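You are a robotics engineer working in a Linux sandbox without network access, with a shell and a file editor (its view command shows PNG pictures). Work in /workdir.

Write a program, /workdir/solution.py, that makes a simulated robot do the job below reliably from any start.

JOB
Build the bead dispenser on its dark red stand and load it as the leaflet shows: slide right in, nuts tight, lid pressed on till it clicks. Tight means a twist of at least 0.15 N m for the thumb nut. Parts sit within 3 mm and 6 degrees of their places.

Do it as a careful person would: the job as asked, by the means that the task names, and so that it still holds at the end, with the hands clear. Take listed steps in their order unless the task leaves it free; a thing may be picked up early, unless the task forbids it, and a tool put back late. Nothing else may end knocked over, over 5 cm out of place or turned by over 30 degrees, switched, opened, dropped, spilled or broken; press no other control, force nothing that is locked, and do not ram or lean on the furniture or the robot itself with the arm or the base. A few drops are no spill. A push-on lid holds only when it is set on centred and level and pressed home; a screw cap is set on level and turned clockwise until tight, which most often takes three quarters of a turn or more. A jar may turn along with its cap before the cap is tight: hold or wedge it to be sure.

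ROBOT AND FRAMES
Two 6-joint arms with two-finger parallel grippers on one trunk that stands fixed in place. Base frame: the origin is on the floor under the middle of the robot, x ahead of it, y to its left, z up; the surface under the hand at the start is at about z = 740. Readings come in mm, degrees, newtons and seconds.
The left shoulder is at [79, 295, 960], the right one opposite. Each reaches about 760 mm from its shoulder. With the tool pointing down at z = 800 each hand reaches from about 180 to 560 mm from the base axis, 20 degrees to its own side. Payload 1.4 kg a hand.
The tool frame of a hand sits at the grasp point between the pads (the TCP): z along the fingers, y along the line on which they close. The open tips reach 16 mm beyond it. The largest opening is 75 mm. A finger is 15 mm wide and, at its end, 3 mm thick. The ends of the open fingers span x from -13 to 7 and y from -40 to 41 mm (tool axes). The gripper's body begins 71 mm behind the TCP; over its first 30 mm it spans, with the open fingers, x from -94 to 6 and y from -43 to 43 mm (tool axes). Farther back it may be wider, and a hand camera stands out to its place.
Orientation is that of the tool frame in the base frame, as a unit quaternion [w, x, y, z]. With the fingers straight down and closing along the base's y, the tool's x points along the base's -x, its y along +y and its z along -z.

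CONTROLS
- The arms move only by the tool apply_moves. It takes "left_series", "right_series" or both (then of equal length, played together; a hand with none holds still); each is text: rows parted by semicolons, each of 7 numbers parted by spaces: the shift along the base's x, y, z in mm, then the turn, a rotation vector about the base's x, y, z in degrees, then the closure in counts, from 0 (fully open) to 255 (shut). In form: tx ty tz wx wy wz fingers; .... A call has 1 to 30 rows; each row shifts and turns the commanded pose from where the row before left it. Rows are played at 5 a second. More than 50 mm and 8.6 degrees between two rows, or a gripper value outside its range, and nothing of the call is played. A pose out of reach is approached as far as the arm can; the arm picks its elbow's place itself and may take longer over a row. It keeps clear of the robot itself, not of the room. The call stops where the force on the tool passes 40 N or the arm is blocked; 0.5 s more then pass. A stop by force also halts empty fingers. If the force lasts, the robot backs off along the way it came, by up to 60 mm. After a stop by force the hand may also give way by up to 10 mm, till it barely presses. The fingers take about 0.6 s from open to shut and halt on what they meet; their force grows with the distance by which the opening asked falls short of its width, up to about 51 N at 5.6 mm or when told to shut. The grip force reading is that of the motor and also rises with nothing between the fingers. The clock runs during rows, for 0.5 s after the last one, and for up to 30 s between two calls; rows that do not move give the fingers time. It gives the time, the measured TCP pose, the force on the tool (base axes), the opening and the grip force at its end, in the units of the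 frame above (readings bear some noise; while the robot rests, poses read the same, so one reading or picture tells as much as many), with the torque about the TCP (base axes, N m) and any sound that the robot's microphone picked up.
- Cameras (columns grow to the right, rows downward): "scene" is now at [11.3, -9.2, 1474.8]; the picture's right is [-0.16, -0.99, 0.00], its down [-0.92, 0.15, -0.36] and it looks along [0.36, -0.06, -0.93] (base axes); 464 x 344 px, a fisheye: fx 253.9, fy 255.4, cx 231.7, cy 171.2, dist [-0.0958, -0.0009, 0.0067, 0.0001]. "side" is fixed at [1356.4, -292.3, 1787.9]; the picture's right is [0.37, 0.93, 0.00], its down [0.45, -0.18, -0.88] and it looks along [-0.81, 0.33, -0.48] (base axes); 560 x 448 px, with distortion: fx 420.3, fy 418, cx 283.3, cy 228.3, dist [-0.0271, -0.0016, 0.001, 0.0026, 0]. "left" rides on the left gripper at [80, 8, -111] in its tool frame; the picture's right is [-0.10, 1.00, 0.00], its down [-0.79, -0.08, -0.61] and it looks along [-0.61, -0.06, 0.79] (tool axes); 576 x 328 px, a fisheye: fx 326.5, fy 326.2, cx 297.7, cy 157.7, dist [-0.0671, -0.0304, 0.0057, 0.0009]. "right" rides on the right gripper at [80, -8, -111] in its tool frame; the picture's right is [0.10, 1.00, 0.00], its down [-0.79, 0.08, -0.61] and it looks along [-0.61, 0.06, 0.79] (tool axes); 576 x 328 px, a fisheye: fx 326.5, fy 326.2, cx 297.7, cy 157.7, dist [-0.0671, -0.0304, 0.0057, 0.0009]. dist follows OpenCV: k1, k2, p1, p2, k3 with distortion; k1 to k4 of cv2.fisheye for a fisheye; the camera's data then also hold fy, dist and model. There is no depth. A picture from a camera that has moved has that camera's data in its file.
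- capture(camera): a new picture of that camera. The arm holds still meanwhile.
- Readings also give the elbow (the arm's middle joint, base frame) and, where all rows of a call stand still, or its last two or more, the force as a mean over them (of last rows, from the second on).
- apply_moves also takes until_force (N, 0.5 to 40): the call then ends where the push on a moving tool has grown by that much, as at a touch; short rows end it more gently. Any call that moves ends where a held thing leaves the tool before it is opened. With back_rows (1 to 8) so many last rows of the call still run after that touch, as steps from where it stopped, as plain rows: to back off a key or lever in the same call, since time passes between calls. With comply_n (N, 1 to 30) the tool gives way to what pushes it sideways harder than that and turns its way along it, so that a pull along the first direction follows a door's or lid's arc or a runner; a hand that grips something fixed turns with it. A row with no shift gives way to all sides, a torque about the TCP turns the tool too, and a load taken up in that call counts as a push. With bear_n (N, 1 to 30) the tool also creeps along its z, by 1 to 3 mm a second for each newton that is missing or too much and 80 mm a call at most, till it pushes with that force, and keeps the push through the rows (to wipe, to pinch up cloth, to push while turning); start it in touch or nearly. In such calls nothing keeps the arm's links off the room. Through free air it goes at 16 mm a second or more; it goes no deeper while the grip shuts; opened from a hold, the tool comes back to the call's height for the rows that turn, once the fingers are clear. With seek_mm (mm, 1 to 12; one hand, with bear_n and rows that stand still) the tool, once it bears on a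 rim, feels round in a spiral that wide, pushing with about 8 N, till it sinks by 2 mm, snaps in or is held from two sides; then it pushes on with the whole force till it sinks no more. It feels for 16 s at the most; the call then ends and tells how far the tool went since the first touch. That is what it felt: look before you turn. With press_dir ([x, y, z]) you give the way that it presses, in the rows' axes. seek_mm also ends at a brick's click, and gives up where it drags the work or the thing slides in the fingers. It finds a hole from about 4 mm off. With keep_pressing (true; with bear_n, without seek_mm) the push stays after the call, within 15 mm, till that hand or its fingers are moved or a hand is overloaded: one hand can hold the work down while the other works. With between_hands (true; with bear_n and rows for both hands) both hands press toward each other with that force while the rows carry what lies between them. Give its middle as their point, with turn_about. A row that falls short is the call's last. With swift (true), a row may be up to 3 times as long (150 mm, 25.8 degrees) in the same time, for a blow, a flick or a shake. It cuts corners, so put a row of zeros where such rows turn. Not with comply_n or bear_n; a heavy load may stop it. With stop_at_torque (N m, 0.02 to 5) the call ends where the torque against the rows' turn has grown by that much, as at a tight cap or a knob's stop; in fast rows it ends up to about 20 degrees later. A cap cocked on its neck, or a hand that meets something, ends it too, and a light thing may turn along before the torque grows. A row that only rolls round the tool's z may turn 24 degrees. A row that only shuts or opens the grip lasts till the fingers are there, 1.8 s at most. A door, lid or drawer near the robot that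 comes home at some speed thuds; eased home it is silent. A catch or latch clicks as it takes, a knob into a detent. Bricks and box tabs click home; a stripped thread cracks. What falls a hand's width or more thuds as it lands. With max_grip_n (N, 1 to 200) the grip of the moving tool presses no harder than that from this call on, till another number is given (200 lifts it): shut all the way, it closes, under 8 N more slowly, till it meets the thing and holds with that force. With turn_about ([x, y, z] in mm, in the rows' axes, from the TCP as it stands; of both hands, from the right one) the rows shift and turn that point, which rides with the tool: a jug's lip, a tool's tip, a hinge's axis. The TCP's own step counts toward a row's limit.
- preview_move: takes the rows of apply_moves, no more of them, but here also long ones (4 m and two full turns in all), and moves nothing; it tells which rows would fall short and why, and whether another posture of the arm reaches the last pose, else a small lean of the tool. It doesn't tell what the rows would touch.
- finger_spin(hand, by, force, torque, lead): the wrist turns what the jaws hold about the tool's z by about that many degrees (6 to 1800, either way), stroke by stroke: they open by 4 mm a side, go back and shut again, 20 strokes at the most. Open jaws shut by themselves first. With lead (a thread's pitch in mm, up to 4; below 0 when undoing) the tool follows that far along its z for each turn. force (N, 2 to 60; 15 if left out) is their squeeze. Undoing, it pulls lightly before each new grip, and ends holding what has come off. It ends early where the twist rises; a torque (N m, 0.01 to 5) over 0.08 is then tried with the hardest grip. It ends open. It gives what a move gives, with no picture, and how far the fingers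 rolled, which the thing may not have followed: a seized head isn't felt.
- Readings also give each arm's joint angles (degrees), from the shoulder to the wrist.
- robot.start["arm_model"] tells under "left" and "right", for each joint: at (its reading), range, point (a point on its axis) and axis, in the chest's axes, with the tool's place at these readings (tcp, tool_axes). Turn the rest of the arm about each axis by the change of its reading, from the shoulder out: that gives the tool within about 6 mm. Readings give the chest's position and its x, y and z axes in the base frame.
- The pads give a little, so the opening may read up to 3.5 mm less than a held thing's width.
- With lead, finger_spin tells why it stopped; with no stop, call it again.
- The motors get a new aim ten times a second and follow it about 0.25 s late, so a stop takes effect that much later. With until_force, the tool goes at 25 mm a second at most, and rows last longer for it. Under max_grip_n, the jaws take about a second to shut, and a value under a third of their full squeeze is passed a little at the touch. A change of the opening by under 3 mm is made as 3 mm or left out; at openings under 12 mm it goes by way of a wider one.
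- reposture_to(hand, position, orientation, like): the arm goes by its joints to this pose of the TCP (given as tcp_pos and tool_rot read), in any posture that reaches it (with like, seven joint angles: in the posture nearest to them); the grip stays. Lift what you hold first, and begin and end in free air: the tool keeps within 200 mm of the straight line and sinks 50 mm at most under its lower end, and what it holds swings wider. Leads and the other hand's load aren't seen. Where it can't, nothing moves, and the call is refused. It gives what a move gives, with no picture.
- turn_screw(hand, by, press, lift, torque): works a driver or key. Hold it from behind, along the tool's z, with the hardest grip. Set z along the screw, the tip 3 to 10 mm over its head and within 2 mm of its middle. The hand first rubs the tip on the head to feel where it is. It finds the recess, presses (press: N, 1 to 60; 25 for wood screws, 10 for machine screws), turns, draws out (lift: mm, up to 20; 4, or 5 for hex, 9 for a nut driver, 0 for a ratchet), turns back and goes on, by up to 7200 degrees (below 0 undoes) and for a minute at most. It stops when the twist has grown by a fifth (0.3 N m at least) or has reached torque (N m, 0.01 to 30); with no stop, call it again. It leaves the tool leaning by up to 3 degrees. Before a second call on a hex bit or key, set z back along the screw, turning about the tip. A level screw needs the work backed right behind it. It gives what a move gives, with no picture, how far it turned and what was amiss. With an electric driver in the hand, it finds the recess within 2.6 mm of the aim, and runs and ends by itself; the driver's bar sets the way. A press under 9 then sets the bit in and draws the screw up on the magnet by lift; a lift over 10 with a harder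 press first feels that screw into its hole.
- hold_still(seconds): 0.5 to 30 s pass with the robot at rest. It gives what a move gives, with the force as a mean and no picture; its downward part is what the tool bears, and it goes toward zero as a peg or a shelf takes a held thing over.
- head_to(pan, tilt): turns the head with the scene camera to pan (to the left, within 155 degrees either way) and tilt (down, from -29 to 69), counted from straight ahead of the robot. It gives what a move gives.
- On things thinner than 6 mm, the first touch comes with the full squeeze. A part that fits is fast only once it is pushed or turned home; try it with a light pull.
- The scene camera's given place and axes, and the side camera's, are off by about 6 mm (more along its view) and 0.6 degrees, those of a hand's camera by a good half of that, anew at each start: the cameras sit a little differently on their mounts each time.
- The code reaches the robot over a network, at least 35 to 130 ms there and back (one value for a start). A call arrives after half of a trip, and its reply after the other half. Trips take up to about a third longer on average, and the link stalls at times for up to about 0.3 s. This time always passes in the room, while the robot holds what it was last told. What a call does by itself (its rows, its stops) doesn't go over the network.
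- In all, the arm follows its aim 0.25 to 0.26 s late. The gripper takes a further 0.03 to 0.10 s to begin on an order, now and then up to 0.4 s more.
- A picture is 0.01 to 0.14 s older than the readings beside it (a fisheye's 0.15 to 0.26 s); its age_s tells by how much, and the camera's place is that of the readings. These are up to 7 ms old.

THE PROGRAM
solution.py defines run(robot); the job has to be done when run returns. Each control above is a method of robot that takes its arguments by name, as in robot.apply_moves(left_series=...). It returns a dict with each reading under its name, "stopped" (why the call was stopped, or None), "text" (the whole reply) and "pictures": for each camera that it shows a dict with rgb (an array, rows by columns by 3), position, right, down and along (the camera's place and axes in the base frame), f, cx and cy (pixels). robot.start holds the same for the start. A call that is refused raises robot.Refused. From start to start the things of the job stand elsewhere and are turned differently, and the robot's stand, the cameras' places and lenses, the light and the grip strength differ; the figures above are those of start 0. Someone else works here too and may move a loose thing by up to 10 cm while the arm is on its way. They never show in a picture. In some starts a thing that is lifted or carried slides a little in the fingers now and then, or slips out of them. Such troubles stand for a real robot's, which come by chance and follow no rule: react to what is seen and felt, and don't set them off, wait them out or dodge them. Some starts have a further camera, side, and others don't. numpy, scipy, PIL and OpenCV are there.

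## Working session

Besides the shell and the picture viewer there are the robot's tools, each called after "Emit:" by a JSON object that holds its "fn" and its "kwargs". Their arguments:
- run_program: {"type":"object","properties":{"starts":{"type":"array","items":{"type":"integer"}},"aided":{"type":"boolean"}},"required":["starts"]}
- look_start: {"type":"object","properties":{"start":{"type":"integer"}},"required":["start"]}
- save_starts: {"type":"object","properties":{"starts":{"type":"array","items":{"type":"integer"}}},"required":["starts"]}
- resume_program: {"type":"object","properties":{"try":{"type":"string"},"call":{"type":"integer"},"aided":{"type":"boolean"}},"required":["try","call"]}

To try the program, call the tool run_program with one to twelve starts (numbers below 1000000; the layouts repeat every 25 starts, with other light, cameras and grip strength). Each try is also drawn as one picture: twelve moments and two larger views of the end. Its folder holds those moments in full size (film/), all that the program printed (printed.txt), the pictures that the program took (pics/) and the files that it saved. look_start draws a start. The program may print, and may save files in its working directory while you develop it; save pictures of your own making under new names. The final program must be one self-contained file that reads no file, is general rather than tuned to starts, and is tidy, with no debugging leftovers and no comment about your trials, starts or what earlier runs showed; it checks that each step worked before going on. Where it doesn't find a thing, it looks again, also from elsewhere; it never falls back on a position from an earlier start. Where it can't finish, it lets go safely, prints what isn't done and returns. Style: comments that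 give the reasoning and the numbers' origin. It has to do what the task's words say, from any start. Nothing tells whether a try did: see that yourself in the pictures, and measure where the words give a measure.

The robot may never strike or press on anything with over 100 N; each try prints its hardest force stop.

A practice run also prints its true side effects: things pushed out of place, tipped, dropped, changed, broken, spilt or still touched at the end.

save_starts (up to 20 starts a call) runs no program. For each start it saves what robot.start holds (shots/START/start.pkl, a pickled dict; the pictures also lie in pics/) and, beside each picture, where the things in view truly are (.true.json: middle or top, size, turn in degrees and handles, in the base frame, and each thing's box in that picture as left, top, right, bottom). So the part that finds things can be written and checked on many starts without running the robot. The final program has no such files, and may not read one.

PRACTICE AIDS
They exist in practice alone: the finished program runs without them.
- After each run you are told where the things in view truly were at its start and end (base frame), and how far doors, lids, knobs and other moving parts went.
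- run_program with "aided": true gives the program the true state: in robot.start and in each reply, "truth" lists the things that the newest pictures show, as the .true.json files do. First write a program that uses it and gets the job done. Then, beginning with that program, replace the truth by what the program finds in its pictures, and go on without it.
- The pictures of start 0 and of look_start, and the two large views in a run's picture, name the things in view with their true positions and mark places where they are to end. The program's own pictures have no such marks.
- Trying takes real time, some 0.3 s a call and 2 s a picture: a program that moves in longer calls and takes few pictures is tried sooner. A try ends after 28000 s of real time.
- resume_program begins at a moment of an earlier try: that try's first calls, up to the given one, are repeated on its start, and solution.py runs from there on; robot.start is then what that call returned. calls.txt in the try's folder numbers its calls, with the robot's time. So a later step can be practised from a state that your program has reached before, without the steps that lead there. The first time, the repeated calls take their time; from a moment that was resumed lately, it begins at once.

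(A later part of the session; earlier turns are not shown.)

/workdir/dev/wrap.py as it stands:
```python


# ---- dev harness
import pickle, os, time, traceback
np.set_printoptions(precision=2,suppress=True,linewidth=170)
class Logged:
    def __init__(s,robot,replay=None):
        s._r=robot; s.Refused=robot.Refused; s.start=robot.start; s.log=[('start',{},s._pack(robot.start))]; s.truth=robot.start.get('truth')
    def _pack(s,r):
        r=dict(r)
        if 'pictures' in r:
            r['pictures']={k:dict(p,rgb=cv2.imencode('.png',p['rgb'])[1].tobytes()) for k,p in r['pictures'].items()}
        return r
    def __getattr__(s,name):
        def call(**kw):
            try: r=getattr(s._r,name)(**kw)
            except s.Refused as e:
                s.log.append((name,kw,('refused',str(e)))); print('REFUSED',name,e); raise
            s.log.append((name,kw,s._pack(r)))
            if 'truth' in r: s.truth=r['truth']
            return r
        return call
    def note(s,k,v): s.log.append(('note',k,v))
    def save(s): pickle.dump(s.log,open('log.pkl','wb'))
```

```bash
cd /workdir; cat dev/farlid.py; cat build.sh; cat dev/sub.py; ls runs | tail -8
```

```text
def _farlid(robot):
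    job=Job(robot); job.prepare()
    def tru(kind):
        robot.capture(camera='scene'); r=robot.hold_still(seconds=.5)
        return [(t['centre'],t['tilt']) for t in r['truth'] if KIND.get(t['name'])==kind]
    for kind in ('lid','cup','cover','nut','slide'):
        for n in range(2):
            part=max((p for p in job.parts if p.kind==kind),key=lambda p:min(radius(s,p.T[:3,3]) for s in SIDE))
            r=min(radius(s,part.T[:3,3]) for s in SIDE)
            if r<540: break
            for a in job.arms.values(): job.park(a)
            print('STEP',kind,round(r),job.too_far(part),tru(kind))
            try:
                job.draw_in(part)
                for a in job.arms.values(): job.park(a)
                print('AFTER',tru(kind)); break
            except Lost as e:
                print('Lost',e); job.look_again(e.part)
_run=_farlid
#!/bin/bash
# ./build.sh -> final file (DEV lines stripped);  ./build.sh dev -> with the logging harness
cd /workdir
if [ "$1" = dev ]; then (echo 'import os; os.environ["OPENBLAS_NUM_THREADS"]="1"'; cat src/*.py dev/wrap.py dev/main.py) > solution.py
else cat src/*.py | grep -v '# DEV$' > solution.py; fi
python3 -m py_compile solution.py && wc -l solution.py
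def sub(p,*pairs):
    p='/workdir/src/'+p; s=open(p).read()
    for a,b in pairs:
        assert s.count(a)==1,(p,a,s.count(a))
        s=s.replace(a,b)
    open(p,'w').write(s)
038_start23
038_start24
039_start24
039_start49
040_start24
041_start2
041_start24
041_start9
```

```bash
cd /workdir; cat src/d_arm.py src/e_plan.py
```

```text
# ---------------------------------------------------------------------- arms

class Stuck(Exception):
    """A step can't be finished."""


class Lost(Exception):
    """A part isn't where it was thought to be: moved, missed or dropped."""

    def __init__(self, part, why):
        super().__init__(f"{part.kind}: {why}")
        self.part = part


def between(side, A, B, step, straight=True):
    """Hand poses from A (left out) to B, on a straight line or by the joints.

    They lie at most `step` mm apart, and turn by a degree per 4.5 mm of that. The
    elbow, which races as it straightens, bends by a degree per 3 mm at most.
    """
    d, qa, qb = difference(B, A), joints(side, A), joints(side, B)
    n = 1
    for _ in range(6):
        poses = [nudged(A, d * t) if straight else forward(side, qa + (qb - qa) * t)
                 for t in np.linspace(0, 1, n + 1)]
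        steps = np.array([difference(b, a) for a, b in zip(poses, poses[1:])])
        bends = np.abs(np.diff(joints(side, np.array(poses))[:, 2]))
        excess = max(norm(steps[:, :3]).max() / step, norm(steps[:, 3:]).max() / min(8, step / 4.5),
                     3 * bends.max() / step)
        if excess <= 1:
            break
        n = int(np.ceil(n * excess))
    return poses[1:]


def closure_for(opening):
    return int(round(np.clip(255 * (1 - opening / 75), 0, 255)))


class Arm:
    """One arm: what it was told, what it reads and where the hand truly is.

    The true hand follows from the readings by six joint offsets and a shift of
    the arm's base, which are fitted to sightings of the stand, and by the play
    in the first joint. That leaves about 1 mm; the last picture corrects it.
    """

    # Spread of the offsets (degrees) and of the shift (mm), and the play to either side.
    SPREAD, PLAY = np.array([1.2, 0.6, 0.6, 2, 2, 3, 16, 14, 4]), 0.12
    # The controller keeps these balls around the hand off these prisms, the core of the
    # robot's beam and the feet of its arms; fitted to the answers of preview_move.
    BODY = [(5, 0, 0, 125, 425, 0, 840), (60, 300, 0, 0, 0, 45, 960), (60, -300, 0, 0, 0, 45, 960)]
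    GUARD = np.array([(-8, 0, -10, 50), (-55, 0, -45, 92), (-44, 0, -143, 128)])

    def __init__(self, robot, side):
        self.robot, self.side = robot, side
        self.errors, self.sightings = np.zeros(9), []
        self.slop, self.swing = 0.0, None   # the first joint's place in its play, and its reading
        self.take(robot.start)
        self.aim, self.closure = self.read, 0
        self.bias = np.zeros(6)             # added to commands, against friction and sag
        self.local = np.eye(4)              # the last picture's correction
        self.anchored = False               # whether that comes from the stand
        self.lens = Lens(robot.start["pictures"][side])
        self.nominal = inv(self.read) @ camera_pose(robot.start["pictures"][side])
        self.mount = self.nominal           # the camera's true pose in the hand frame
        self.held = None                    # the part in hand
        self.grasp = np.eye(4)              # its pose there
        self.view = None                    # the last view from this hand

    def take(self, reply, passed=()):
        """Notes a reply's readings; the hand got there through the poses `passed`."""
        w, x, y, z = reply[self.side + "_tool_rot"]
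        R = Rotation.from_quat([x, y, z, w]).as_matrix()
        self.read = pose(reply[self.side + "_tcp_pos"], R) @ PINCH
        self.opening = reply[self.side + "_opening"]
        self.reply = reply
        for swing in joints(self.side, np.array([*passed, self.read]))[:, 0]:
            if self.swing is not None:
                self.slop = np.clip(self.slop - 0.5 * (swing - self.swing), -self.PLAY, self.PLAY)
            self.swing = swing

    def angles(self):
        return joints(self.side, self.read) + [self.slop, 0, 0, 0, 0, 0]

    def model(self, q, errors=None):
        errors = self.errors if errors is None else errors
        return shifted(forward(self.side, q + errors[:6]), errors[6:])

    @property
    def hand(self):
        return self.local @ self.model(self.angles())

    def learn(self, q, hand, fit):
        """Adds a sighting: at the joint angles q, `fit` to the stand put the hand here."""
        # Each counts as good to 1 mm and 0.25 degrees at best, taken at the stand.
        weight = np.linalg.cholesky(np.linalg.inv(fit.cov + np.diag([1, 1, 1, 0.06, 0.06, 0.06]))).T
        self.sightings.append((q, inv(hand) @ fit.T, fit.T, weight))

        def misfits(errors):
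            found = [w @ difference(self.model(angles, errors) @ seen, stand)
                     for angles, seen, stand, w in self.sightings]
            return np.concatenate([errors / self.SPREAD] + [e / (1 + e @ e / 16) ** 0.25 for e in found])

        self.errors = least_squares(misfits, self.errors, max_nfev=4).x

    def seen_at(self, hand):
        """Takes the hand's true pose from a picture; a held part goes along."""
        self.local = hand @ inv(self.model(self.angles()))
        if self.held:
            self.held.T = hand @ self.grasp

    def unbiased(self, T):
        """The reading at which the true hand is at T."""
        T = shifted(inv(self.local) @ T, -self.errors[6:])
        return forward(self.side, joints(self.side, T) - self.errors[:6])

    def slack(self, T):
        """Degrees left to the nearest joint limit at the true hand poses T.

        The elbow is straight at 14 degrees. Within 10 degrees of that, friction
        reads as tens of newtons, so this counts as the limit; and the bend
        counts by a third, as the last degrees add next to no reach. The robot's
        own body is a limit too, with 3 mm of room for a degree.
        """
        T = shifted(T, -self.errors[6:])
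        q, room = joints(self.side, T) - self.errors[:6], clearance(T, self.GUARD, self.BODY, table=False)
        to_limits = np.minimum(q - JOINT_LOW, JOINT_HIGH - q).min(-1)
        return np.minimum(to_limits, np.minimum(q[..., 2] - 24, room) / 3)

    def play(self, aims, **options):
        """Plays one row per commanded pose. Returns why it was stopped, or None."""
        for first in range(0, len(aims), 30):
            rows, part = [], aims[first:first + 30]
            for aim in part:
                step = difference(aim @ inv(PINCH), self.aim @ inv(PINCH))
                rows.append(" ".join(f"{v:.3f}" for v in step) + f" {self.closure}")
                self.aim = aim
            reply = self.robot.apply_moves(**{self.side + "_series": "; ".join(rows)}, **options)
            # A row that falls short is the call's last, too.
            stopped = reply["stopped"] or ("out of reach" if "out of reach" in reply["text"] else "")
            self.take(reply, [T for T in part if not stopped and norm(T[:3, 3] - self.aim[:3, 3]) > 8])
            if stopped:
                # After a stop the command is where the hand has got to.
                self.aim = self.read
            if self.held and ("left the tool" in stopped or self.opening < GRIPS[self.held.kind][1] - 7):
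                raise Lost(self.unhand(), "it slipped out of the fingers")
            if stopped:
                return stopped
        return None

    def resync(self, share):
        """Moves the command, as it is remembered, toward the readings.

        The robot's own command shifts where a row falls short, and creeps by
        tenths of a millimetre a call. In free air the hand rests near it.
        """
        self.aim = nudged(self.aim, share * difference(self.read, self.aim))

    def unhand(self):
        """Notes that the hand is empty, and gives the part that it held."""
        part, part.T = self.held, self.hand @ self.grasp
        self.held, self.grasp, self.bias = None, np.eye(4), np.zeros(6)
        return part

    def go(self, *poses, step=12.0, **options):
        """Moves the true hand through poses on straight lines.

        Sent to full stretch, the arm lurches by centimetres. So every aim
        leaves the elbow bent by 14 degrees, which costs 4 mm of reach.
        """
        aims = [self.aim]
        for T in poses:
            aim = nudged(self.unbiased(T) @ self.grasp, self.bias) @ inv(self.grasp)
            aims += between(self.side, aims[-1], forward(self.side, joints(self.side, aim, 14)), step)
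        return self.play(aims[1:], **options)

    def settle(self, T, within=0.6, lever=0.0, tries=6):
        """Corrects until the readings put the hand at T, or gives up. Errors are
        taken at the held part, if any; `lever` is how far from there, in mm, a
        turn about the vertical still matters.

        Friction scatters each stop by about 0.5 mm (1 mm in height), so only a
        part of each error is fed back.
        """
        for _ in range(tries):
            error = difference(T @ self.grasp, self.hand @ self.grasp)
            across = np.hypot(norm(error[:2]), lever * np.radians(error[5]))
            if across < within and abs(error[2]) < 2 * within:
                return True
            self.bias = np.clip(self.bias + 0.6 * error, -6, 6)
            self.go(T)
        return False

    def jaws(self, opening, **options):
        """Sets the opening and waits for the fingers."""
        self.closure = closure_for(opening)
        return self.play([self.aim] * 2, **options)

    def picture(self):
        """A view from the hand, placed where the hand is thought to be."""
        # A picture is up to 0.26 s old, so the hand rests a little longer first.
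        # A stretched arm goes on swinging for another second.
        time.sleep(0.25 + float(ramp(self.angles()[2], 70, 55)))
        picture = self.robot.capture(camera=self.side)["pictures"][self.side]
        self.read = camera_pose(picture) @ inv(self.nominal)
        self.view = View(picture, self.hand @ self.mount, self.hand, self.opening)
        self.seen_at(self.hand)
        return self.view


# ------------------------------------------------------------------ planning
# Obstacles are upright prisms with rounded corners that stand on the table:
# rows of x, y, yaw, half length, half width, corner radius and top. The hand
# is a set of balls: rows of x, y, z and radius in the hand frame.

def prism(T, x=0.0, y=0.0, half=(0.0, 0.0), corner=0.0, top=0.0):
    p = apply(T, [x, y, top])
    return [p[0], p[1], yaw_of(T), *half, corner, p[2]]


def hand_balls(side, opening):
    # Fingers: x and z from the TCP, and half the thickness there.
    finger = np.array([(5, 12.5, 2), (0, 14, 2), (4, 0, 3), (-10, 0, 3), (3, -11, 4), (-19, -11, 4),
                       (1, -22, 6), (-14, -22, 6), (-28, -22, 6), (-3, -42, 10), (-26, -42, 10),
                       (-50, -44, 10), (-3, -62, 10), (-68, -54, 10), (-85, -60, 10)], float)
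    balls = [(x, s * (opening / 2 + r), z, r) for x, z, r in finger for s in (1, -1)]
    balls += [(x, y, z, 10) for x in (-84, -57, -30, -4) for y in (-36, 0, 36) for z in (-80, -115)]
    # The camera, its stalk and the wrist get a few mm more than their size.
    balls += [(83, 8 * SIDE[side], -115, 22), (55, 0, -125, 18), (25, 0, -130, 18), (-44, 0, -166, 55)]
    return np.array(balls) - [0, 0, PINCH[2, 3], 0]


def gaps(points, prisms, table=True):
    """Distance of each point to the nearest prism or the table."""
    nearest = points[..., 2] - TABLE if table else np.full(points.shape[:-1], 999.0)
    for x, y, yaw, a, b, corner, top in prisms:
        c, s = np.cos(np.radians(yaw)), np.sin(np.radians(yaw))
        dx, dy = points[..., 0] - x, points[..., 1] - y
        u, v = np.abs(c * dx + s * dy) - a, np.abs(c * dy - s * dx) - b
        beside = np.hypot(np.maximum(u, 0), np.maximum(v, 0)) + np.minimum(np.maximum(u, v), 0) - corner
        above = points[..., 2] - top
        nearest = np.minimum(nearest, np.where((beside > 0) & (above > 0), np.hypot(beside, above),
                                               np.maximum(beside, above)))
    return nearest


def clearance(poses, balls, prisms, table=True):
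    """The least gap between the obstacles and a set of balls, for each of its poses."""
    return (gaps(apply(poses, balls[:, :3]), prisms, table) - balls[:, 3]).min(-1)


def tip_depth(lean):
    """How far the fingertips reach below the pinch point."""
    c, s = np.cos(np.radians(lean)), np.sin(np.radians(lean))
    return np.maximum(8 * c - 5 * np.minimum(s, 0), 6 * c + 7 * s)


def way_up(arm, T, z):
    """Poses from T up to the height z, drawn in only as far as the reach demands."""
    inward = -upright([0, 0, 0], bearing(arm.side, T[:3, 3]))[:3, 0]
    poses, pull = [T], 0.0
    for rise in np.arange(10, z - T[2, 3] + 10, 10):
        pulls = pull + np.arange(0, 12, 2)
        options = pose(T[:3, 3] + rise * UP + np.outer(pulls, inward), T[:3, :3])
        k = np.argmax(np.minimum(arm.slack(options), 3))
        poses.append(options[k])
        pull = pulls[k]
    return poses


def route(arm, start, goal, balls, prisms, lowest=0):
    """The lowest way that keeps clear, as closely spaced poses; else the clearest."""
    best, ends = None, np.array([start, goal])
    at_ends = np.minimum(clearance(ends, balls, prisms), 25) - 3
    for z in [TABLE + height for height in (0, 70, 110, 150, 190, 230, 280) if height >= lowest]:
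        up, down = way_up(arm, start, z), way_up(arm, goal, z)
        path = np.array(up + between(arm.side, up[-1], down[-1], 12, straight=False) + down[-2::-1])
        # 25 mm allow for lag and cut corners; near the ends less has to do.
        away = norm(path[:, None, :3, 3] - ends[:, :3, 3])
        need = np.minimum((at_ends + 0.25 * away).min(1), 25)
        spare = np.minimum(clearance(path, balls, prisms) - need, 10 * arm.slack(path)).min()
        if spare >= 0:
            return path
        if best is None or spare > best[0]:
            best = spare, path
    return best[1]


# Every part is gripped on something round, so the hand may come from any side.
# Per kind: where that lies along the part's x, its width, and the height on the
# part that the fingertips have to stay above.
GRIPS = {"slide": (56.5, 15.8, 21.4), "cover": (0, 35.6, 6.0), "nut": (0, 21.7, 1.0),
         "cup": (0, 44.0, 7.5), "tube": (0, 40.0, 63.5), "bead": (0, 20.0, 2.5), "lid": (0, 41.5, 0.5)}
# Leaning outward reaches farther; leaning back keeps the camera off the robot's beam.
YAWS, LEANS = np.arange(0, 360, 5), np.arange(-35, 51, 5)
HOVER = 40.0


def levelled(kind, T):
    """A part's pose without its tilt, unless that is more than a fit's error of 4 degrees."""
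    return T if tilt_of(T) > 4 and kind != "bead" else upright(T[:3, 3], yaw_of(T))


def grip_pose(kind, T, yaw, lean):
    """The hand that grips a part at T; `yaw` and `lean` count in the part's frame."""
    x, _, floor = GRIPS[kind]
    height = floor + 1.5 + tip_depth(np.clip(lean, -50, 50))
    if kind == "nut" and tilt_of(T) > 150:
        height = NUT_TOP - floor - 1.5 - tip_depth(wrap(lean - 180))
    return T @ hand_at([x, 0, 0] + np.multiply.outer(height, UP), yaw, lean)


def grip_costs(arm, kind, T, prisms, clutter=(), spare=7.0, leans=LEANS):
    """A cost for each of YAWS by `leans`; infinite where the hand can't get there.

    The jaws are open by `spare` mm a side. Little lean, room at the joints and
    room around the hand all count in a grip's favour.
    """
    hands = grip_pose(kind, T, YAWS[:, None], leans)
    room = np.minimum(arm.slack(hands), arm.slack(shifted(hands, HOVER * UP)))
    ok = room > 1
    # The stand's thin board is no obstacle: on it the fingertips just stop 2 mm early.
    near = [p for p in prisms if p[6] > TABLE + BOARD_TOP + 1 and gaps(T[:3, 3], [p], table=False) < 240]
    balls = hand_balls(arm.side, GRIPS[kind][1] + 2 * spare)
    hands, room, tips = hands[ok], room[ok], balls[:, 2] > -35
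    points = apply(hands, balls[:, :3])
    # On an upright part the grip's height already keeps the fingertips off the table.
    height = points[..., 2] - TABLE + tips * (9 if tilt_of(T) < 4 else 1)
    gap = (np.minimum(gaps(points, near, table=False), height) - balls[:, 3]).min(-1)
    loose = (gaps(points[:, tips], clutter, table=False) - balls[tips, 3]).min(-1)
    cost = np.full(ok.shape, np.inf)
    cost[ok] = (np.where(gap > 0.5, 4 * ramp(gap, 8, 0), np.inf) + 4 * ramp(loose, 5, -3)
                + (180 - tilt_of(hands)) / 10 + (hands[:, 2, 0] > 0.04)
                + 3 * ramp(room, 12, 3.5) + 30 * ramp(room, 3.5, 1))
    return cost
```

```bash
cd /workdir; cat runs/041_start24/out.txt | head -80; sed -n 1,220p src/b_shapes.py
```

```text
stand 0.8385456044459716 (array([518.79, 202.79, 747.5 ]), np.float64(-44.87446481641834)) #4
left mount [-1.09  1.27 -7.93  0.02 -0.13 -0.08] off [ 0.78  0.13  0.08  1.45  1.37 -1.5  12.7   2.73  0.42] #10
right mount [0.33 3.73 2.59 0.02 0.04 0.07] off [-1.02  0.51  0.39  3.4   1.43 -1.   13.28  7.26 -0.79] #17
  cand cover [(np.float64(0.73), array([366., 415., 741.]), 0)] #39
  cand slide [(np.float64(0.86), array([289., 194., 743.]), 0), (np.float64(0.57), array([287., 187., 742.]), 0), (np.float64(0.48), array([284., 156., 740.]), 0)] #39
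  cand rest [(np.float64(0.69), array([616.,  23., 738.]), 0), (np.float64(0.35), array([580.,  59., 740.]), 0), (np.float64(0.35), array([567.,  72., 739.]), 0)] #39
  cand lid [(np.float64(0.65), array([735., -90., 739.]), 0), (np.float64(0.48), array([735., -90., 740.]), 0), (np.float64(0.1), array([573., -11., 740.]), 0)] #39
  cand cup [(np.float64(0.67), array([657., 233., 740.]), 0), (np.float64(0.24), array([ 844., -149.,  739.]), 0)] #39
  cand bead [(np.float64(0.92), array([572., -30., 740.]), 0), (np.float64(0.91), array([599.,  42., 750.]), 0), (np.float64(0.81), array([705., -53., 740.]), 0)] #39
  cand nut [(np.float64(0.6), array([415., 297., 740.]), 0), (np.float64(0.57), array([557., 294., 739.]), 0)] #39
  cand tube [(np.float64(0.59), array([474., -63., 740.]), 0), (np.float64(0.1), array([452., 140., 743.]), 0), (np.float64(0.09), array([263., 122., 740.]), 0)] #39
STEP lid 707 True [([735.0, -90.0, 746.0], 0)] #42
DRAW lid right (60, -60) 13.1823139169533 24.116582737025773 #42
  refit 0.88 0.88 71 [  1.74 -10.22  -0.94  -0.32  -0.06   0.  ] #45
  refit 0.88 0.88 70 [-0.41  0.03 -1.47 -0.28 -0.05 -0.  ] #47
     low 26.8 [-0.43  1.38  1.19  0.15 -0.04  0.1 ] [2.2, 1.7, 0.3] #48
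     low 24.9 [-1.05  1.02  0.71 -0.02 -0.18  0.25] [-0.2, 0.6, 0.6] #49
     low 23.0 [ 0.17  0.61  1.32  0.02 -0.34  0.14] [2.1, 1.4, 0.3] #50
     low 21.1 [-0.41  0.3   0.95  0.05 -0.15  0.11] [2.5, 1.2, 0.6] #51
     low 19.2 [ 0.69  0.27  1.26 -0.03 -0.21  0.06] [-5.9, -3.2, 3.0] #52
     low 17.3 [ 0.06 -0.22  1.69 -0.02 -0.21  0.06] [0.5, -0.1, 2.5] #53
     low 15.3 [ 0.43 -0.16  1.12 -0.18  0.02  0.02] [-6.0, -1.6, 2.0] #54
     low 13.4 [ 0.79 -0.36  2.13 -0.07 -0.08 -0.02] [-2.6, -0.6, 2.4] #55
     low 11.5 [ 1.35  0.41  3.72  0.02 -0.34  0.12] [-5.9, -1.9, 3.0] #56
     low 9.6 [ 1.44  0.35  5.43  0.13 -0.44  0.07] [0.3, -0.6, 2.9] #57
     low 7.7 [ 1.51  0.56  7.05  0.28 -1.03 -0.05] [-6.2, -2.1, 3.7] #58
  dragged [-66.83 -20.82  -0.  ] [-3.25 -3.69 -3.65 -0.6   0.74  0.1 ] [4.6, 3.0, -2.9] #59
  cand lid [(np.float64(0.72), array([728., -94., 739.]), 0)] #64
AFTER [([733.0, -91.0, 746.0], 0)] #67
STEP cup 601 False [([650.0, 232.0, 749.0], 0)] #69
DRAW cup left (50, 60) 24.12710870454652 -16.7363605116741 #69
  refit 0.89 0.89 85 [ 2.    0.14  3.06  0.01 -0.2   0.  ] #72
LAG [-4.61  0.91 -9.7   0.58  1.27 -0.13] None #73
LAG [-4.1  -0.93 -9.69  0.32  1.16 -0.32] None #75
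LAG [ -4.65   1.58 -11.55   0.05   1.73  -0.  ] None #77
Lost cup: it isn't where it was, or out of reach #78
  cand cup [(np.float64(0.5), array([657., 234., 740.]), 0), (np.float64(0.16), array([581., 202., 827.]), 5)] #82
STEP cup 601 False [([650.0, 232.0, 749.0], 0)] #85
DRAW cup left (50, 60) 24.153703314220554 -15.962615404791748 #85
  refit 0.89 0.89 85 [ 2.04 -1.8   2.75  0.01 -0.17  0.  ] #88
LAG [ -4.47  -0.29 -10.23   0.32   1.55  -0.22] None #89
LAG [-4.13 -0.67 -9.77  0.39  1.06 -0.11] None #91
LAG [ -5.29   2.05 -11.97   0.4    1.89   0.04] None #93
Lost cup: it isn't where it was, or out of reach #94
  cand cup [(np.float64(0.7), array([657., 234., 741.]), 0)] #98
cpu 19.287376374 #98


# -------------------------------------------------------------------- shapes
# A shape is a set of convex solids, each of one colour, and of edges. Edge
# samples are rows of point, tangent and a flag: a crease (1) shows even with
# the same colour on both sides; other edges count only where colours differ.

NOTHING, RED, WOOD, PURPLE, GREEN, DARK, BRASS, WHITE, CLEAR, HAND = range(10)
FACETS = 24


def solid(planes):
    """Pads a convex solid's planes (outward normal, offset) to a common count."""
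    planes = np.asarray(planes, float)
    return planes[np.minimum(np.arange(FACETS + 2), len(planes) - 1)]


def box(x0, x1, y0, y1, z0, z1):
    return solid([[-1, 0, 0, x0], [1, 0, 0, -x1], [0, -1, 0, y0],
                  [0, 1, 0, -y1], [0, 0, -1, z0], [0, 0, 1, -z1]])


def cylinder(r, z0, z1, x=0.0, y=0.0, taper=0.0):
    """An upright cylinder; with `taper` its radius shrinks by that much toward the top."""
    a = np.arange(FACETS) * 2 * np.pi / FACETS
    c, s, k = np.cos(a), np.sin(a), taper / (z1 - z0)
    return solid(np.vstack([np.c_[c, s, k + 0 * a, -0.996 * r - c * x - s * y - k * z0],
                            [[0, 0, -1, z0], [0, 0, 1, -z1]]]))


def hull(points):
    return solid(np.unique(ConvexHull(points).equations.round(5), axis=0))


def line(a, b, n, trim=3.0, crease=0):
    a, b = np.array(a, float), np.array(b, float)
    t = (b - a) / norm(b - a)
    along = np.linspace(trim, norm(b - a) - trim, n)
    return np.c_[a + along[:, None] * t, np.tile([*t, crease], (n, 1))]


def outline(corners, z, trim=3.0, crease=0):
    sides = zip(corners, corners[1:] + corners[:1])
    return np.vstack([line((*a, z), (*b, z), 3 + int(norm(np.subtract(a, b)) / 7), trim, crease)
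                      for a, b in sides])


def corners_of(x0, x1, y0, y1):
    return [(x0, y0), (x1, y0), (x1, y1), (x0, y1)]


def circle(r, z, x=0.0, y=0.0, n=36, crease=0):
    a = np.arange(n) * 2 * np.pi / n
    c, s = np.cos(a), np.sin(a)
    return np.c_[x + r * c, y + r * s, z + 0 * a, -s, c, 0 * a, crease + 0 * a]


class Shape:
    """Solids and edges in a frame of their own, with z = 0 at the underside."""

    def __init__(self):
        self.solids, self.colours, self.edges, self.rounds, self.ball = [], [], [], [], None

    def block(self, colour, x0, x1, y0, y1, z0, z1, trim=3.0):
        self.add(colour, box(x0, x1, y0, y1, z0, z1))
        corners = corners_of(x0, x1, y0, y1)
        self.edges += [outline(corners, z0, trim), outline(corners, z1, trim)]
        if z1 - z0 > 15:
            self.edges += [line((*c, z0), (*c, z1), int((z1 - z0) / 5)) for c in corners]
        return self

    def round(self, colour, r, z0, z1, x=0.0, y=0.0, crease=0):
        self.add(colour, cylinder(r, z0, z1, x, y))
        n = 40 if r > 9 else 20 if r > 5 else 10
        self.edges += [circle(r, z0, x, y, n, crease), circle(r, z1, x, y, n, crease)]
        self.rounds.append((r, z0, z1, x, y))
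        return self

    def bevel(self, colour, r, z0, z1, taper, crease=0):
        self.edges.append(circle(r - taper, z1, crease=crease))
        return self.add(colour, cylinder(r, z0, z1, taper=taper))

    def rim(self, r, z):
        self.edges.append(circle(r, z, n=28, crease=1))
        return self

    def hole(self, r, z, x=0.0, y=0.0):
        self.edges.append(circle(r, z, x, y, 28 if r > 9 else 12))
        return self.add(DARK, cylinder(r, z - 0.1, z + 0.05, x, y))

    def add(self, colour, planes):
        self.solids.append(planes)
        self.colours.append(colour)
        return self

    def joined(self, other, offset):
        """This shape with another one set on it."""
        new = Shape()
        new.solids = self.solids + [s @ pose(-np.array(offset)) for s in other.solids]
        new.colours = self.colours + other.colours
        new.edges = self.edges + [e + [*offset, 0, 0, 0, 0] for e in other.edges]
        x, y, z = offset
        new.rounds = self.rounds + [np.add(r, (0, z, z, x, y)) for r in other.rounds]
        return new

    def seen_from(self, eye):
        """Edge samples and solids; round things' flanks depend on the viewpoint."""
        edges, solids, colours = list(self.edges), list(self.solids), list(self.colours)
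        for r, z0, z1, x, y in self.rounds:
            d = eye[:2] - [x, y]
            spread = np.arccos(min(1.0, r / max(norm(d), 1e-6)))
            for a in np.arctan2(d[1], d[0]) + np.array([spread, -spread]):
                foot = (x + r * np.cos(a), y + r * np.sin(a))
                edges.append(line((*foot, z0), (*foot, z1), 2 + int((z1 - z0) / 4), 1.0))
        if self.ball:
            # A ball looks like a disc that faces the eye.
            r = self.ball
            d = norm(eye - r * UP)
            z = (eye - r * UP) / d
            x = np.cross(z, [0.6, 0.8, 0.0])
            x /= norm(x)
            T = pose(r * UP + z * r * r / d, np.c_[x, np.cross(z, x), z])
            rim = circle(r * np.sqrt(1 - (r / d) ** 2), 0)
            edges.append(np.c_[apply(T, rim[:, :3]), rim[:, 3:6] @ T[:3, :3].T, rim[:, 6]])
            solids.append(cylinder(r, -0.1, 0.1) @ inv(T))
            colours.append(PURPLE)
        return np.vstack(edges), np.array(solids), colours


# The stand's frame: origin on the table under the middle of the block, x along
# the channel toward its open end, y away from the side with the chute.
BOARD_TOP, CHANNEL_FLOOR, BLOCK_TOP, COVER_TOP, STUD_TOP = 4.0, 60.0, 81.7, 87.7, 98.0
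STUDS = ((45.0, 28.0), (-45.0, -28.0))
RING, RING_TOP = (33.7, -75.7), 9.0
SLIDE_HOME, SOCKET_TOP, TUBE_TOP, LID_HOME = 17.0, COVER_TOP + 14.6, COVER_TOP + 82, COVER_TOP + 76.2
NUT_TOP, NUT_STARTED = 13.9, 5.3    # a nut's height, and how far up it is where its thread starts
BEAD = 9.7                          # a bead's radius


def stand_shape():
    s = Shape()
    s.add(WOOD, box(-75, 75, -107.8, 49.8, 0, BOARD_TOP))
    s.edges.append(outline(corners_of(-75, 75, -107.8, 49.8), BOARD_TOP, 4))
    s.add(RED, box(-59.8, 59.8, -39.8, 39.8, BOARD_TOP, CHANNEL_FLOOR))
    for wall in ((-59.8, 59.8, -39.8, -17.5), (-59.8, 59.8, 17.5, 39.8), (-59.8, -50.3, -20, 20)):
        s.add(RED, box(*wall, CHANNEL_FLOOR, BLOCK_TOP))
    corners = corners_of(-59.8, 59.8, -39.8, 39.8)
    channel = [(59.8, 17.5), (-50.3, 17.5), (-50.3, -17.5), (59.8, -17.5)]
    s.edges += [outline(corners, BOARD_TOP, 4), outline(corners, BLOCK_TOP - 0.2)]
    s.edges += [line((*a, BLOCK_TOP - 0.2), (*b, BLOCK_TOP - 0.2), 10, 4, crease=1)
                for a, b in zip(channel, channel[1:])]
    s.edges += [line((*c, BOARD_TOP), (*c, BLOCK_TOP), 14, 4) for c in corners]
    s.add(PURPLE, box(20.5, 47.5, -53, -30, BOARD_TOP, 30))
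    for x, y in STUDS:
        s.round(WHITE, 3, BLOCK_TOP, STUD_TOP, x, y)
    return s.hole(11.6, CHANNEL_FLOOR, 34.0)


def slide_shape():
    s = Shape().block(WOOD, -67.4, 67.4, -16.9, 16.9, 0, 21.4).hole(11.3, 21.4, -17.5)
    return s.round(PURPLE, 7.8, 27.5, 35.8, 56.5).add(PURPLE, cylinder(6.5, 21.4, 37, 56.5))


def cover_shape():
    s = Shape().block(PURPLE, -58, 58, -40, 40, 0, 6, trim=8).round(PURPLE, 17.8, 6, 20.6)
    return s.hole(14.2, 20.6).rim(17.79, 20.6)


def nut_shape():
    s = Shape().round(BRASS, 10.75, 5.45, NUT_TOP).hole(3.13, NUT_TOP).rim(10.74, NUT_TOP)
    return s.round(BRASS, 6.95, 0, 5.45).hole(3.13, 0.04).rim(6.94, 0)


def cup_shape():
    return Shape().round(GREEN, 22, 0, 18.1).rim(19.3, 18.1)


def tube_shape():
    s = Shape().round(CLEAR, 13.8, 0, 70.9).round(WHITE, 20, 70.9, 76.2)
    return s.round(WHITE, 17.4, 76.2, 82).rim(14.9, 82)


def lid_shape():
    return Shape().round(PURPLE, 20.6, 0, 10.6).bevel(PURPLE, 20.6, 10.6, 12.9, 1.5, crease=1)


def bead_shape():
    s = Shape()
    s.ball = BEAD
    return s


def finger_shape(opening):
    """The fingers' outline from the hand camera, in the hand frame."""
    s = Shape()
    for side in (1, -1):
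        def at(x, out, z):
            return x, side * (opening / 2 + out), z - PINCH[2, 3]
        s.edges += [line(at(6.6, 2.6, 12.4), at(6.6, 5.4, -3), 10, 0, 1),
                    line(at(6.6, 6.85, -12), at(6.6, 11.6, -24), 6, 0, 1),
                    line(at(-19.85, 0.6, 0), at(-33.8, 0.6, -22), 12, 0, 1),
                    line(at(6.1, 0.6, 13.9), at(6.1, 1.2, 13.9), 4, 0, 1)]
    return s.add(HAND, box(0, 1, 0, 1, -400, -399))


@functools.lru_cache(maxsize=64)
def hand_solids(opening):
    """What the hand hides from its own camera, 1.5 mm larger all round."""
    solids = [box(-94, 8.5, -70, 70, -110, -62)]
    profile = ((8.5, -1.2, 17), (8.5, 4, 17), (-5, -1.2, 17), (-5, 4, 17), (-21, -1.2, 1),
               (8.5, -1.2, -60), (8.5, 24, -60), (8.5, 22, -40), (-62, -1.2, -60), (-62, 22, -60))
    for side in (1, -1):
        solids.append(hull([(x, side * (opening / 2 + out), z - PINCH[2, 3])
                            for x, out, z in profile]))
    return np.array(solids)


SHAPES = {"slide": slide_shape(), "cover": cover_shape(), "nut": nut_shape(), "cup": cup_shape(),
          "tube": tube_shape(), "bead": bead_shape(), "lid": lid_shape(),
          "rest": Shape().block(WOOD, -75, 75, -25, 25, 0, 12)}
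```

```bash
cd /workdir; cat src/f_cell.py; grep -n "def hand_at" -A14 src/a_geom.py; grep -n "PINCH" src/a_geom.py
```

```text
# ------------------------------------------------------------- the workplace

ROUND = ("nut", "cup", "tube", "bead", "lid")


def area_grid(pitch):
    """Table points in the stand's frame: the bench in front of the leaflets."""
    x, y = np.meshgrid(np.arange(-460, 581, pitch), np.arange(-360, 161, pitch))
    return np.stack([x, y, 0 * x], -1).astype(float)


class Part:
    def __init__(self, kind, T):
        self.kind, self.shape, self.T, self.done = kind, SHAPES[kind], T, False

    def prisms(self):
        T = self.T
        if self.kind == "slide":
            return [prism(T, half=(67.4, 16.9), top=21.4), prism(T, 56.5, corner=8, top=37)]
        if self.kind == "cover":
            return [prism(T, half=(58, 40), top=6), prism(T, corner=17.5, top=20.7)]
        if self.kind == "rest":
            return [prism(T, half=(75, 25), top=12)]
        r, top = {"nut": (11, 14), "cup": (22, 18.6), "tube": (20, 82),
                  "bead": (10, 20), "lid": (21, 13)}[self.kind]
        return [prism(T, corner=r, top=top)]

    def balls(self):
        """Balls, in the part's frame, that cover its underside."""
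        if self.kind == "slide":
            return np.array([(x, y, 5, 5) for x in np.linspace(-64, 64, 7) for y in (-13, 13)])
        if self.kind == "cover":
            return np.array([(x, y, 3, 3) for x in np.linspace(-56, 56, 5) for y in (-38, 0, 38)])
        r = GRIPS[self.kind][1] / 2 - 4
        return np.c_[circle(r, 4, n=6)[:, :3], np.full(6, 4)]


class Cell:
    """The two arms, the stand and the parts, as far as they are known."""

    def __init__(self, robot):
        self.robot = robot
        self.arms = {side: Arm(robot, side) for side in SIDE}
        self.stand, self.stand_shape = None, stand_shape()
        self.parts = []
        self.bare = np.zeros(area_grid(8).size // 3)    # 1: bare table, -1: clutter, 0: not seen

    def on_stand(self, x, y, z, yaw=0.0):
        return self.stand @ upright([x, y, z], yaw)

    def block(self):
        return prism(self.stand, half=(59.8, 39.8), top=BLOCK_TOP)

    def board(self):
        return prism(self.stand, y=-29, half=(75, 78.8), top=BOARD_TOP)

    def obstacles(self, *but):
        # The robot's own beam, 8 mm larger than the head camera shows it. All places count
        # from the stand's first sighting, so the beam is shifted as the arms' bases are.
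        shift = np.mean([arm.errors[6:8] for arm in self.arms.values()], 0)
        S, found = self.stand, [prism(np.eye(4), *shift, (180, 423), top=888)]
        if S is None:
            return found
        found += [self.block(), self.board(), prism(S, 34, -41.5, (13.5, 11.5), top=30)]
        found += [prism(S, x, y, corner=3, top=STUD_TOP) for x, y in STUDS]
        # The leaflets and a tray of samples stand in a row behind the stand.
        found += [prism(S, 250, 210, (350, 30), top=275), prism(S, -210, 245, (110, 100), top=85)]
        held = [arm.held for arm in self.arms.values()]
        for part in self.parts:
            if part not in but and part not in held:
                found += part.prisms()
        return found

    def clutter(self, point, within=75):
        """Things near a point that the fingers should rather not touch: the board, the
        ring and whatever else was seen, taken to be as high as a capsule cup."""
        cells = apply(self.stand, area_grid(8).reshape(-1, 3)[self.bare < 0])
        cells = cells[norm(cells[:, :2] - point[:2]) < within]
        seen = [prism(pose(c), corner=3, top=28) for c in cells]
        return [self.board(), prism(self.stand, *RING, corner=25, top=RING_TOP)] + seen

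    def others(self, *but):
        """Shapes and poses of all that may hide something from a camera, the stand first."""
        loose = [(p.shape, p.T) for p in self.parts if p not in but and p.shape]
        return [(self.stand_shape, self.stand)] + loose

    # ------------------------------------------------------------ moving about

    def balls(self, arm):
        """The hand, opened as it is or is about to be, and what it holds."""
        balls = hand_balls(arm.side, max(arm.opening, 75 * (1 - arm.closure / 255)))
        if arm.held:
            own = arm.held.balls()
            balls = np.vstack([balls, np.c_[apply(arm.grasp, own[:, :3]), own[:, 3]]])
        return balls

    def travel(self, arm, goal):
        """Takes the hand to a pose in free air, with the other arm out of the way."""
        for other in self.arms.values():
            if other is not arm:
                self.park(other)
        return self.follow(arm, goal)

    def follow(self, arm, goal):
        """Tells whether the hand got to `goal`; if it doesn't at once, it tries higher ways."""
        for lowest in (0, 110, 230):
            far = difference(goal, arm.hand)
            if norm(far[:3]) > 220 or norm(far[3:]) > 32:
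                arm.local, arm.anchored = np.eye(4), False
            arm.bias = np.zeros(6)
            path = route(arm, arm.hand, goal, self.balls(arm), self.obstacles(), lowest)
            # Three of the path's steps to a row, but a gentle start and end.
            n = len(path)
            chosen = sorted({1, 2, *range(4, n - 3, 3), n - 3, n - 2, n - 1} & set(range(n)))
            stopped = arm.go(*path[chosen], step=40)
            # Friction and sag leave a hand up to 5 mm and 4 degrees behind.
            lag = difference(arm.aim, arm.read)
            if not stopped and norm(lag[:3]) < 8 and norm(lag[3:]) < 4.5:
                arm.resync(0.4)
                return True
            print("LAG", lag, stopped)  # DEV
            if not stopped:
                # It may press on something, so it backs off.
                arm.go(*path[:-8:-1])
                arm.resync(1)
        return False

    def park(self, arm):
        s = SIDE[arm.side]
        place = shoulder(arm.side) + [130, 225 * s, 40]
        if norm(arm.hand[:3, 3] - place) > 30:
            self.follow(arm, hand_at(place, 60 * s, 0))

    # --------------------------------------------------------------- calibration

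    def measure_mount(self, arm, views):
        """Places the camera in the hand by the outline of the fingers."""
        doubt, information, total = [4, 4, 4, 0.3, 0.3, 0.3], np.zeros((6, 6)), np.zeros(6)
        for view in views:
            view.T, view.hand = arm.nominal, None
            fit = view.fit_around(finger_shape(view.opening), np.eye(4), doubt, (-4, 0, 4), spread=8)
            if fit.score > 0.5:
                weight = np.linalg.inv(fit.cov)
                information += weight
                total += weight @ difference(fit.T, np.eye(4))
        if not information.any():
            return False
        arm.mount = inv(nudged(np.eye(4), np.linalg.solve(information, total))) @ arm.nominal
        return True

    def anchor(self, arm, view, q, learn=False):
        """Sets a view right by the stand, as far as that is in sight."""
        shape, others, centre = self.stand_shape, self.others()[1:], view.hand[:3, 3]
        if not arm.sightings:
            fit = view.fit_around(shape, self.stand, [12, 12, 8, 3, 3, 4], (-16, 0, 16), others, 11)
        elif arm.anchored:
            fit = view.fit(shape, self.stand, [1.2, 1.2, 1, 0.3, 0.3, 0.3], others, 4, centre)
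        else:
            doubt = np.array([2, 2, 2, 0.6, 0.6, 0.6]) * (2 if len(arm.sightings) < 3 else 1)
            fit = view.fit(shape, self.stand, doubt, others, 8, centre)
        view.anchor = fit  # DEV
        # A fit that starts from an anchored pose can't stray far, so less evidence will do.
        least = 0.4 if arm.anchored and fit.count > 50 else 0.55
        if fit.count < (12 if arm.anchored else 40) or fit.score < least:
            return
        if learn and fit.count >= 40:
            fit = view.fit(shape, fit.T, [9, 9, 9, 4, 4, 4], others, 2)
        view.move_to(self.stand @ inv(fit.T) @ view.T)
        if learn and fit.count >= 40:
            arm.learn(q, view.hand, Fit(self.stand, cov=fit.cov))
        arm.anchored = True

    def look(self, arm, learn=False):
        """A view from the hand, as true as the stand in it can make it."""
        view = arm.picture()
        self.anchor(arm, view, arm.angles(), learn)
        arm.seen_at(view.hand)
        return view

    def viewpoint(self, arm, target, distance, elevation, turn=0.0):
        """A hand pose within reach whose camera looks at `target`, or None.

        The camera looks down by `elevation`, and `turn` degrees to the left of
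        the way from the shoulder. The fingers hide the middle of the picture's
        far half, so the target is put 10 degrees to the near side of its axis.
        """
        yaw = bearing(arm.side, target) + turn
        T = hand_at([0, 0, 0], yaw, 90 - elevation - 37.7 + 10)
        sight = upright([0, 0, 0], yaw)[:3, :3] @ rot([0, elevation, 0]) @ [distance, 0, 0]
        T = shifted(T, target - sight - (T @ arm.mount)[:3, 3])
        free = clearance(T[None], hand_balls(arm.side, 75), self.obstacles())[0] > 30
        return T if free and arm.slack(T) > 4 else None

    def look_at(self, arm, point, turn, ways=((230, 50), (280, 42), (340, 35), (420, 30))):
        """Takes the hand to where it sees a point, at one of the distances and elevations `ways`."""
        spots = (self.viewpoint(arm, point, d, e, turn * share) for share in (1, 0.5, 0) for d, e in ways)
        spot = next((T for T in spots if T is not None), None)
        return spot is not None and self.travel(arm, spot)

    def nearest_first(self, point):
        return sorted(self.arms.values(), key=lambda arm: radius(arm.side, point))

    def sight(self, arm, hand):
        """Anchors the arm on its way to the pose `hand`.

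        A leaning hand's camera looks over the stand rather than at it. So it
        looks from a little farther back or with less lean, but from as near to
        that pose as will show 130 samples of the stand's outline.
        """
        ahead, aside, higher, steeper = (0, -50, -100, -150), (0, -60, 60), (0, 40, -30), (0, 13, 26)
        changes = np.array(list(itertools.product(ahead, aside, higher, steeper)), float)
        level = rot((yaw_of(hand @ upright([0, 0, 0], 90)) + 90) * UP)
        options = pose(hand[:3, 3] + changes[:, :3] @ level.T,
                       rot(np.outer(changes[:, 3], level[:, 1])) @ hand[:3, :3])
        fine = (arm.slack(options) > 3) & (clearance(options, self.balls(arm), self.obstacles()) > 20)
        costs, best, view = norm(changes * [0.2, 0.2, 0.2, 0.9]), (0.0, hand), arm.view
        for k in sorted(np.flatnonzero(fine), key=lambda k: costs[k]):
            if 130 - costs[k] > best[0]:
                view.hand, view.T, view.opening = options[k], options[k] @ arm.mount, arm.opening
                around = view.surroundings([(arm.held.shape, options[k] @ arm.grasp)] if arm.held else [])
                merit = min(len(view.visible_edges(self.stand_shape, self.stand, around)[0]), 130) - costs[k]
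                best = max(best, (merit, options[k]), key=lambda option: option[0])
        print("  sight", round(best[0]), difference(best[1], hand))  # DEV
        self.travel(arm, best[1])
        return self.look(arm, learn=True)

    def calibrate(self, arm):
        """Looks at the stand from three sides, each time with another opening."""
        target, views = apply(self.stand, [0, -15, 45]), []
        ways = [(280, 50), (320, 42), (380, 35), (450, 32), (530, 28), (620, 26)]
        for turn, opening in ((0, 75), (40, 50), (-40, 30)):
            spots = (self.viewpoint(arm, target, d, e, turn * share) for d, e in ways for share in (1, 0.6))
            spot = next((T for T in spots if T is not None), None)
            if spot is not None:
                arm.closure = closure_for(opening)
                self.travel(arm, spot)
                views.append((arm.picture(), arm.angles()))
        self.measure_mount(arm, [view for view, _ in views])
        for view, q in views:
            view.hand, arm.anchored = arm.model(q), False
            view.T = view.hand @ arm.mount
            self.anchor(arm, view, q, learn=True)
        arm.local, arm.anchored = np.eye(4), False
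        return bool(arm.sightings)

    def find_stand(self, view):
        """The best fit of the stand to any dark red patch of about its size."""
        _, _, stats, middles = cv2.connectedComponentsWithStats((view.looks[RED] > 0.5).astype(np.uint8))
        best = Fit(None)
        for stat, middle in zip(stats[1:], middles[1:]):
            p = view.on_level(middle, TABLE + 50)
            area = stat[4] * (norm(p - view.T[:3, 3]) / view.lens.f[0]) ** 2
            if 2500 < area < 25000 and norm(p[:2]) < 950 and p[0] > 100:
                for yaw in range(-180, 1, 20):
                    guess = upright([p[0], p[1], TABLE], yaw)
                    fit = view.fit(self.stand_shape, guess, [20, 20, 3, 0.3, 0.3, 15])
                    if fit.count > 60 and fit.score > best.score:
                        best = fit
        return best
154:def hand_at(point, yaw, lean):
155-    """Hand pose with level jaws, fingers leaning from straight down toward `yaw`."""
156-    yaw, lean = np.broadcast_arrays(np.asarray(yaw, float), np.asarray(lean, float))
157-    turn = rot(np.multiply.outer(yaw, UP)) @ rot(np.multiply.outer(lean, [0, -1.0, 0]))
158-    return pose(point, turn @ np.diag([-1.0, 1, -1]))
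159-
160-
161-def bearing(side, point):
162-    d = np.asarray(point)[:2] - shoulder(side)[:2]
163-    return np.degrees(np.arctan2(d[1], d[0]))
164-
165-
166-def radius(side, point):
167-    return norm(np.asarray(point)[..., :2] - shoulder(side)[:2])
109:PINCH = pose([0, 0, 8.0])
```

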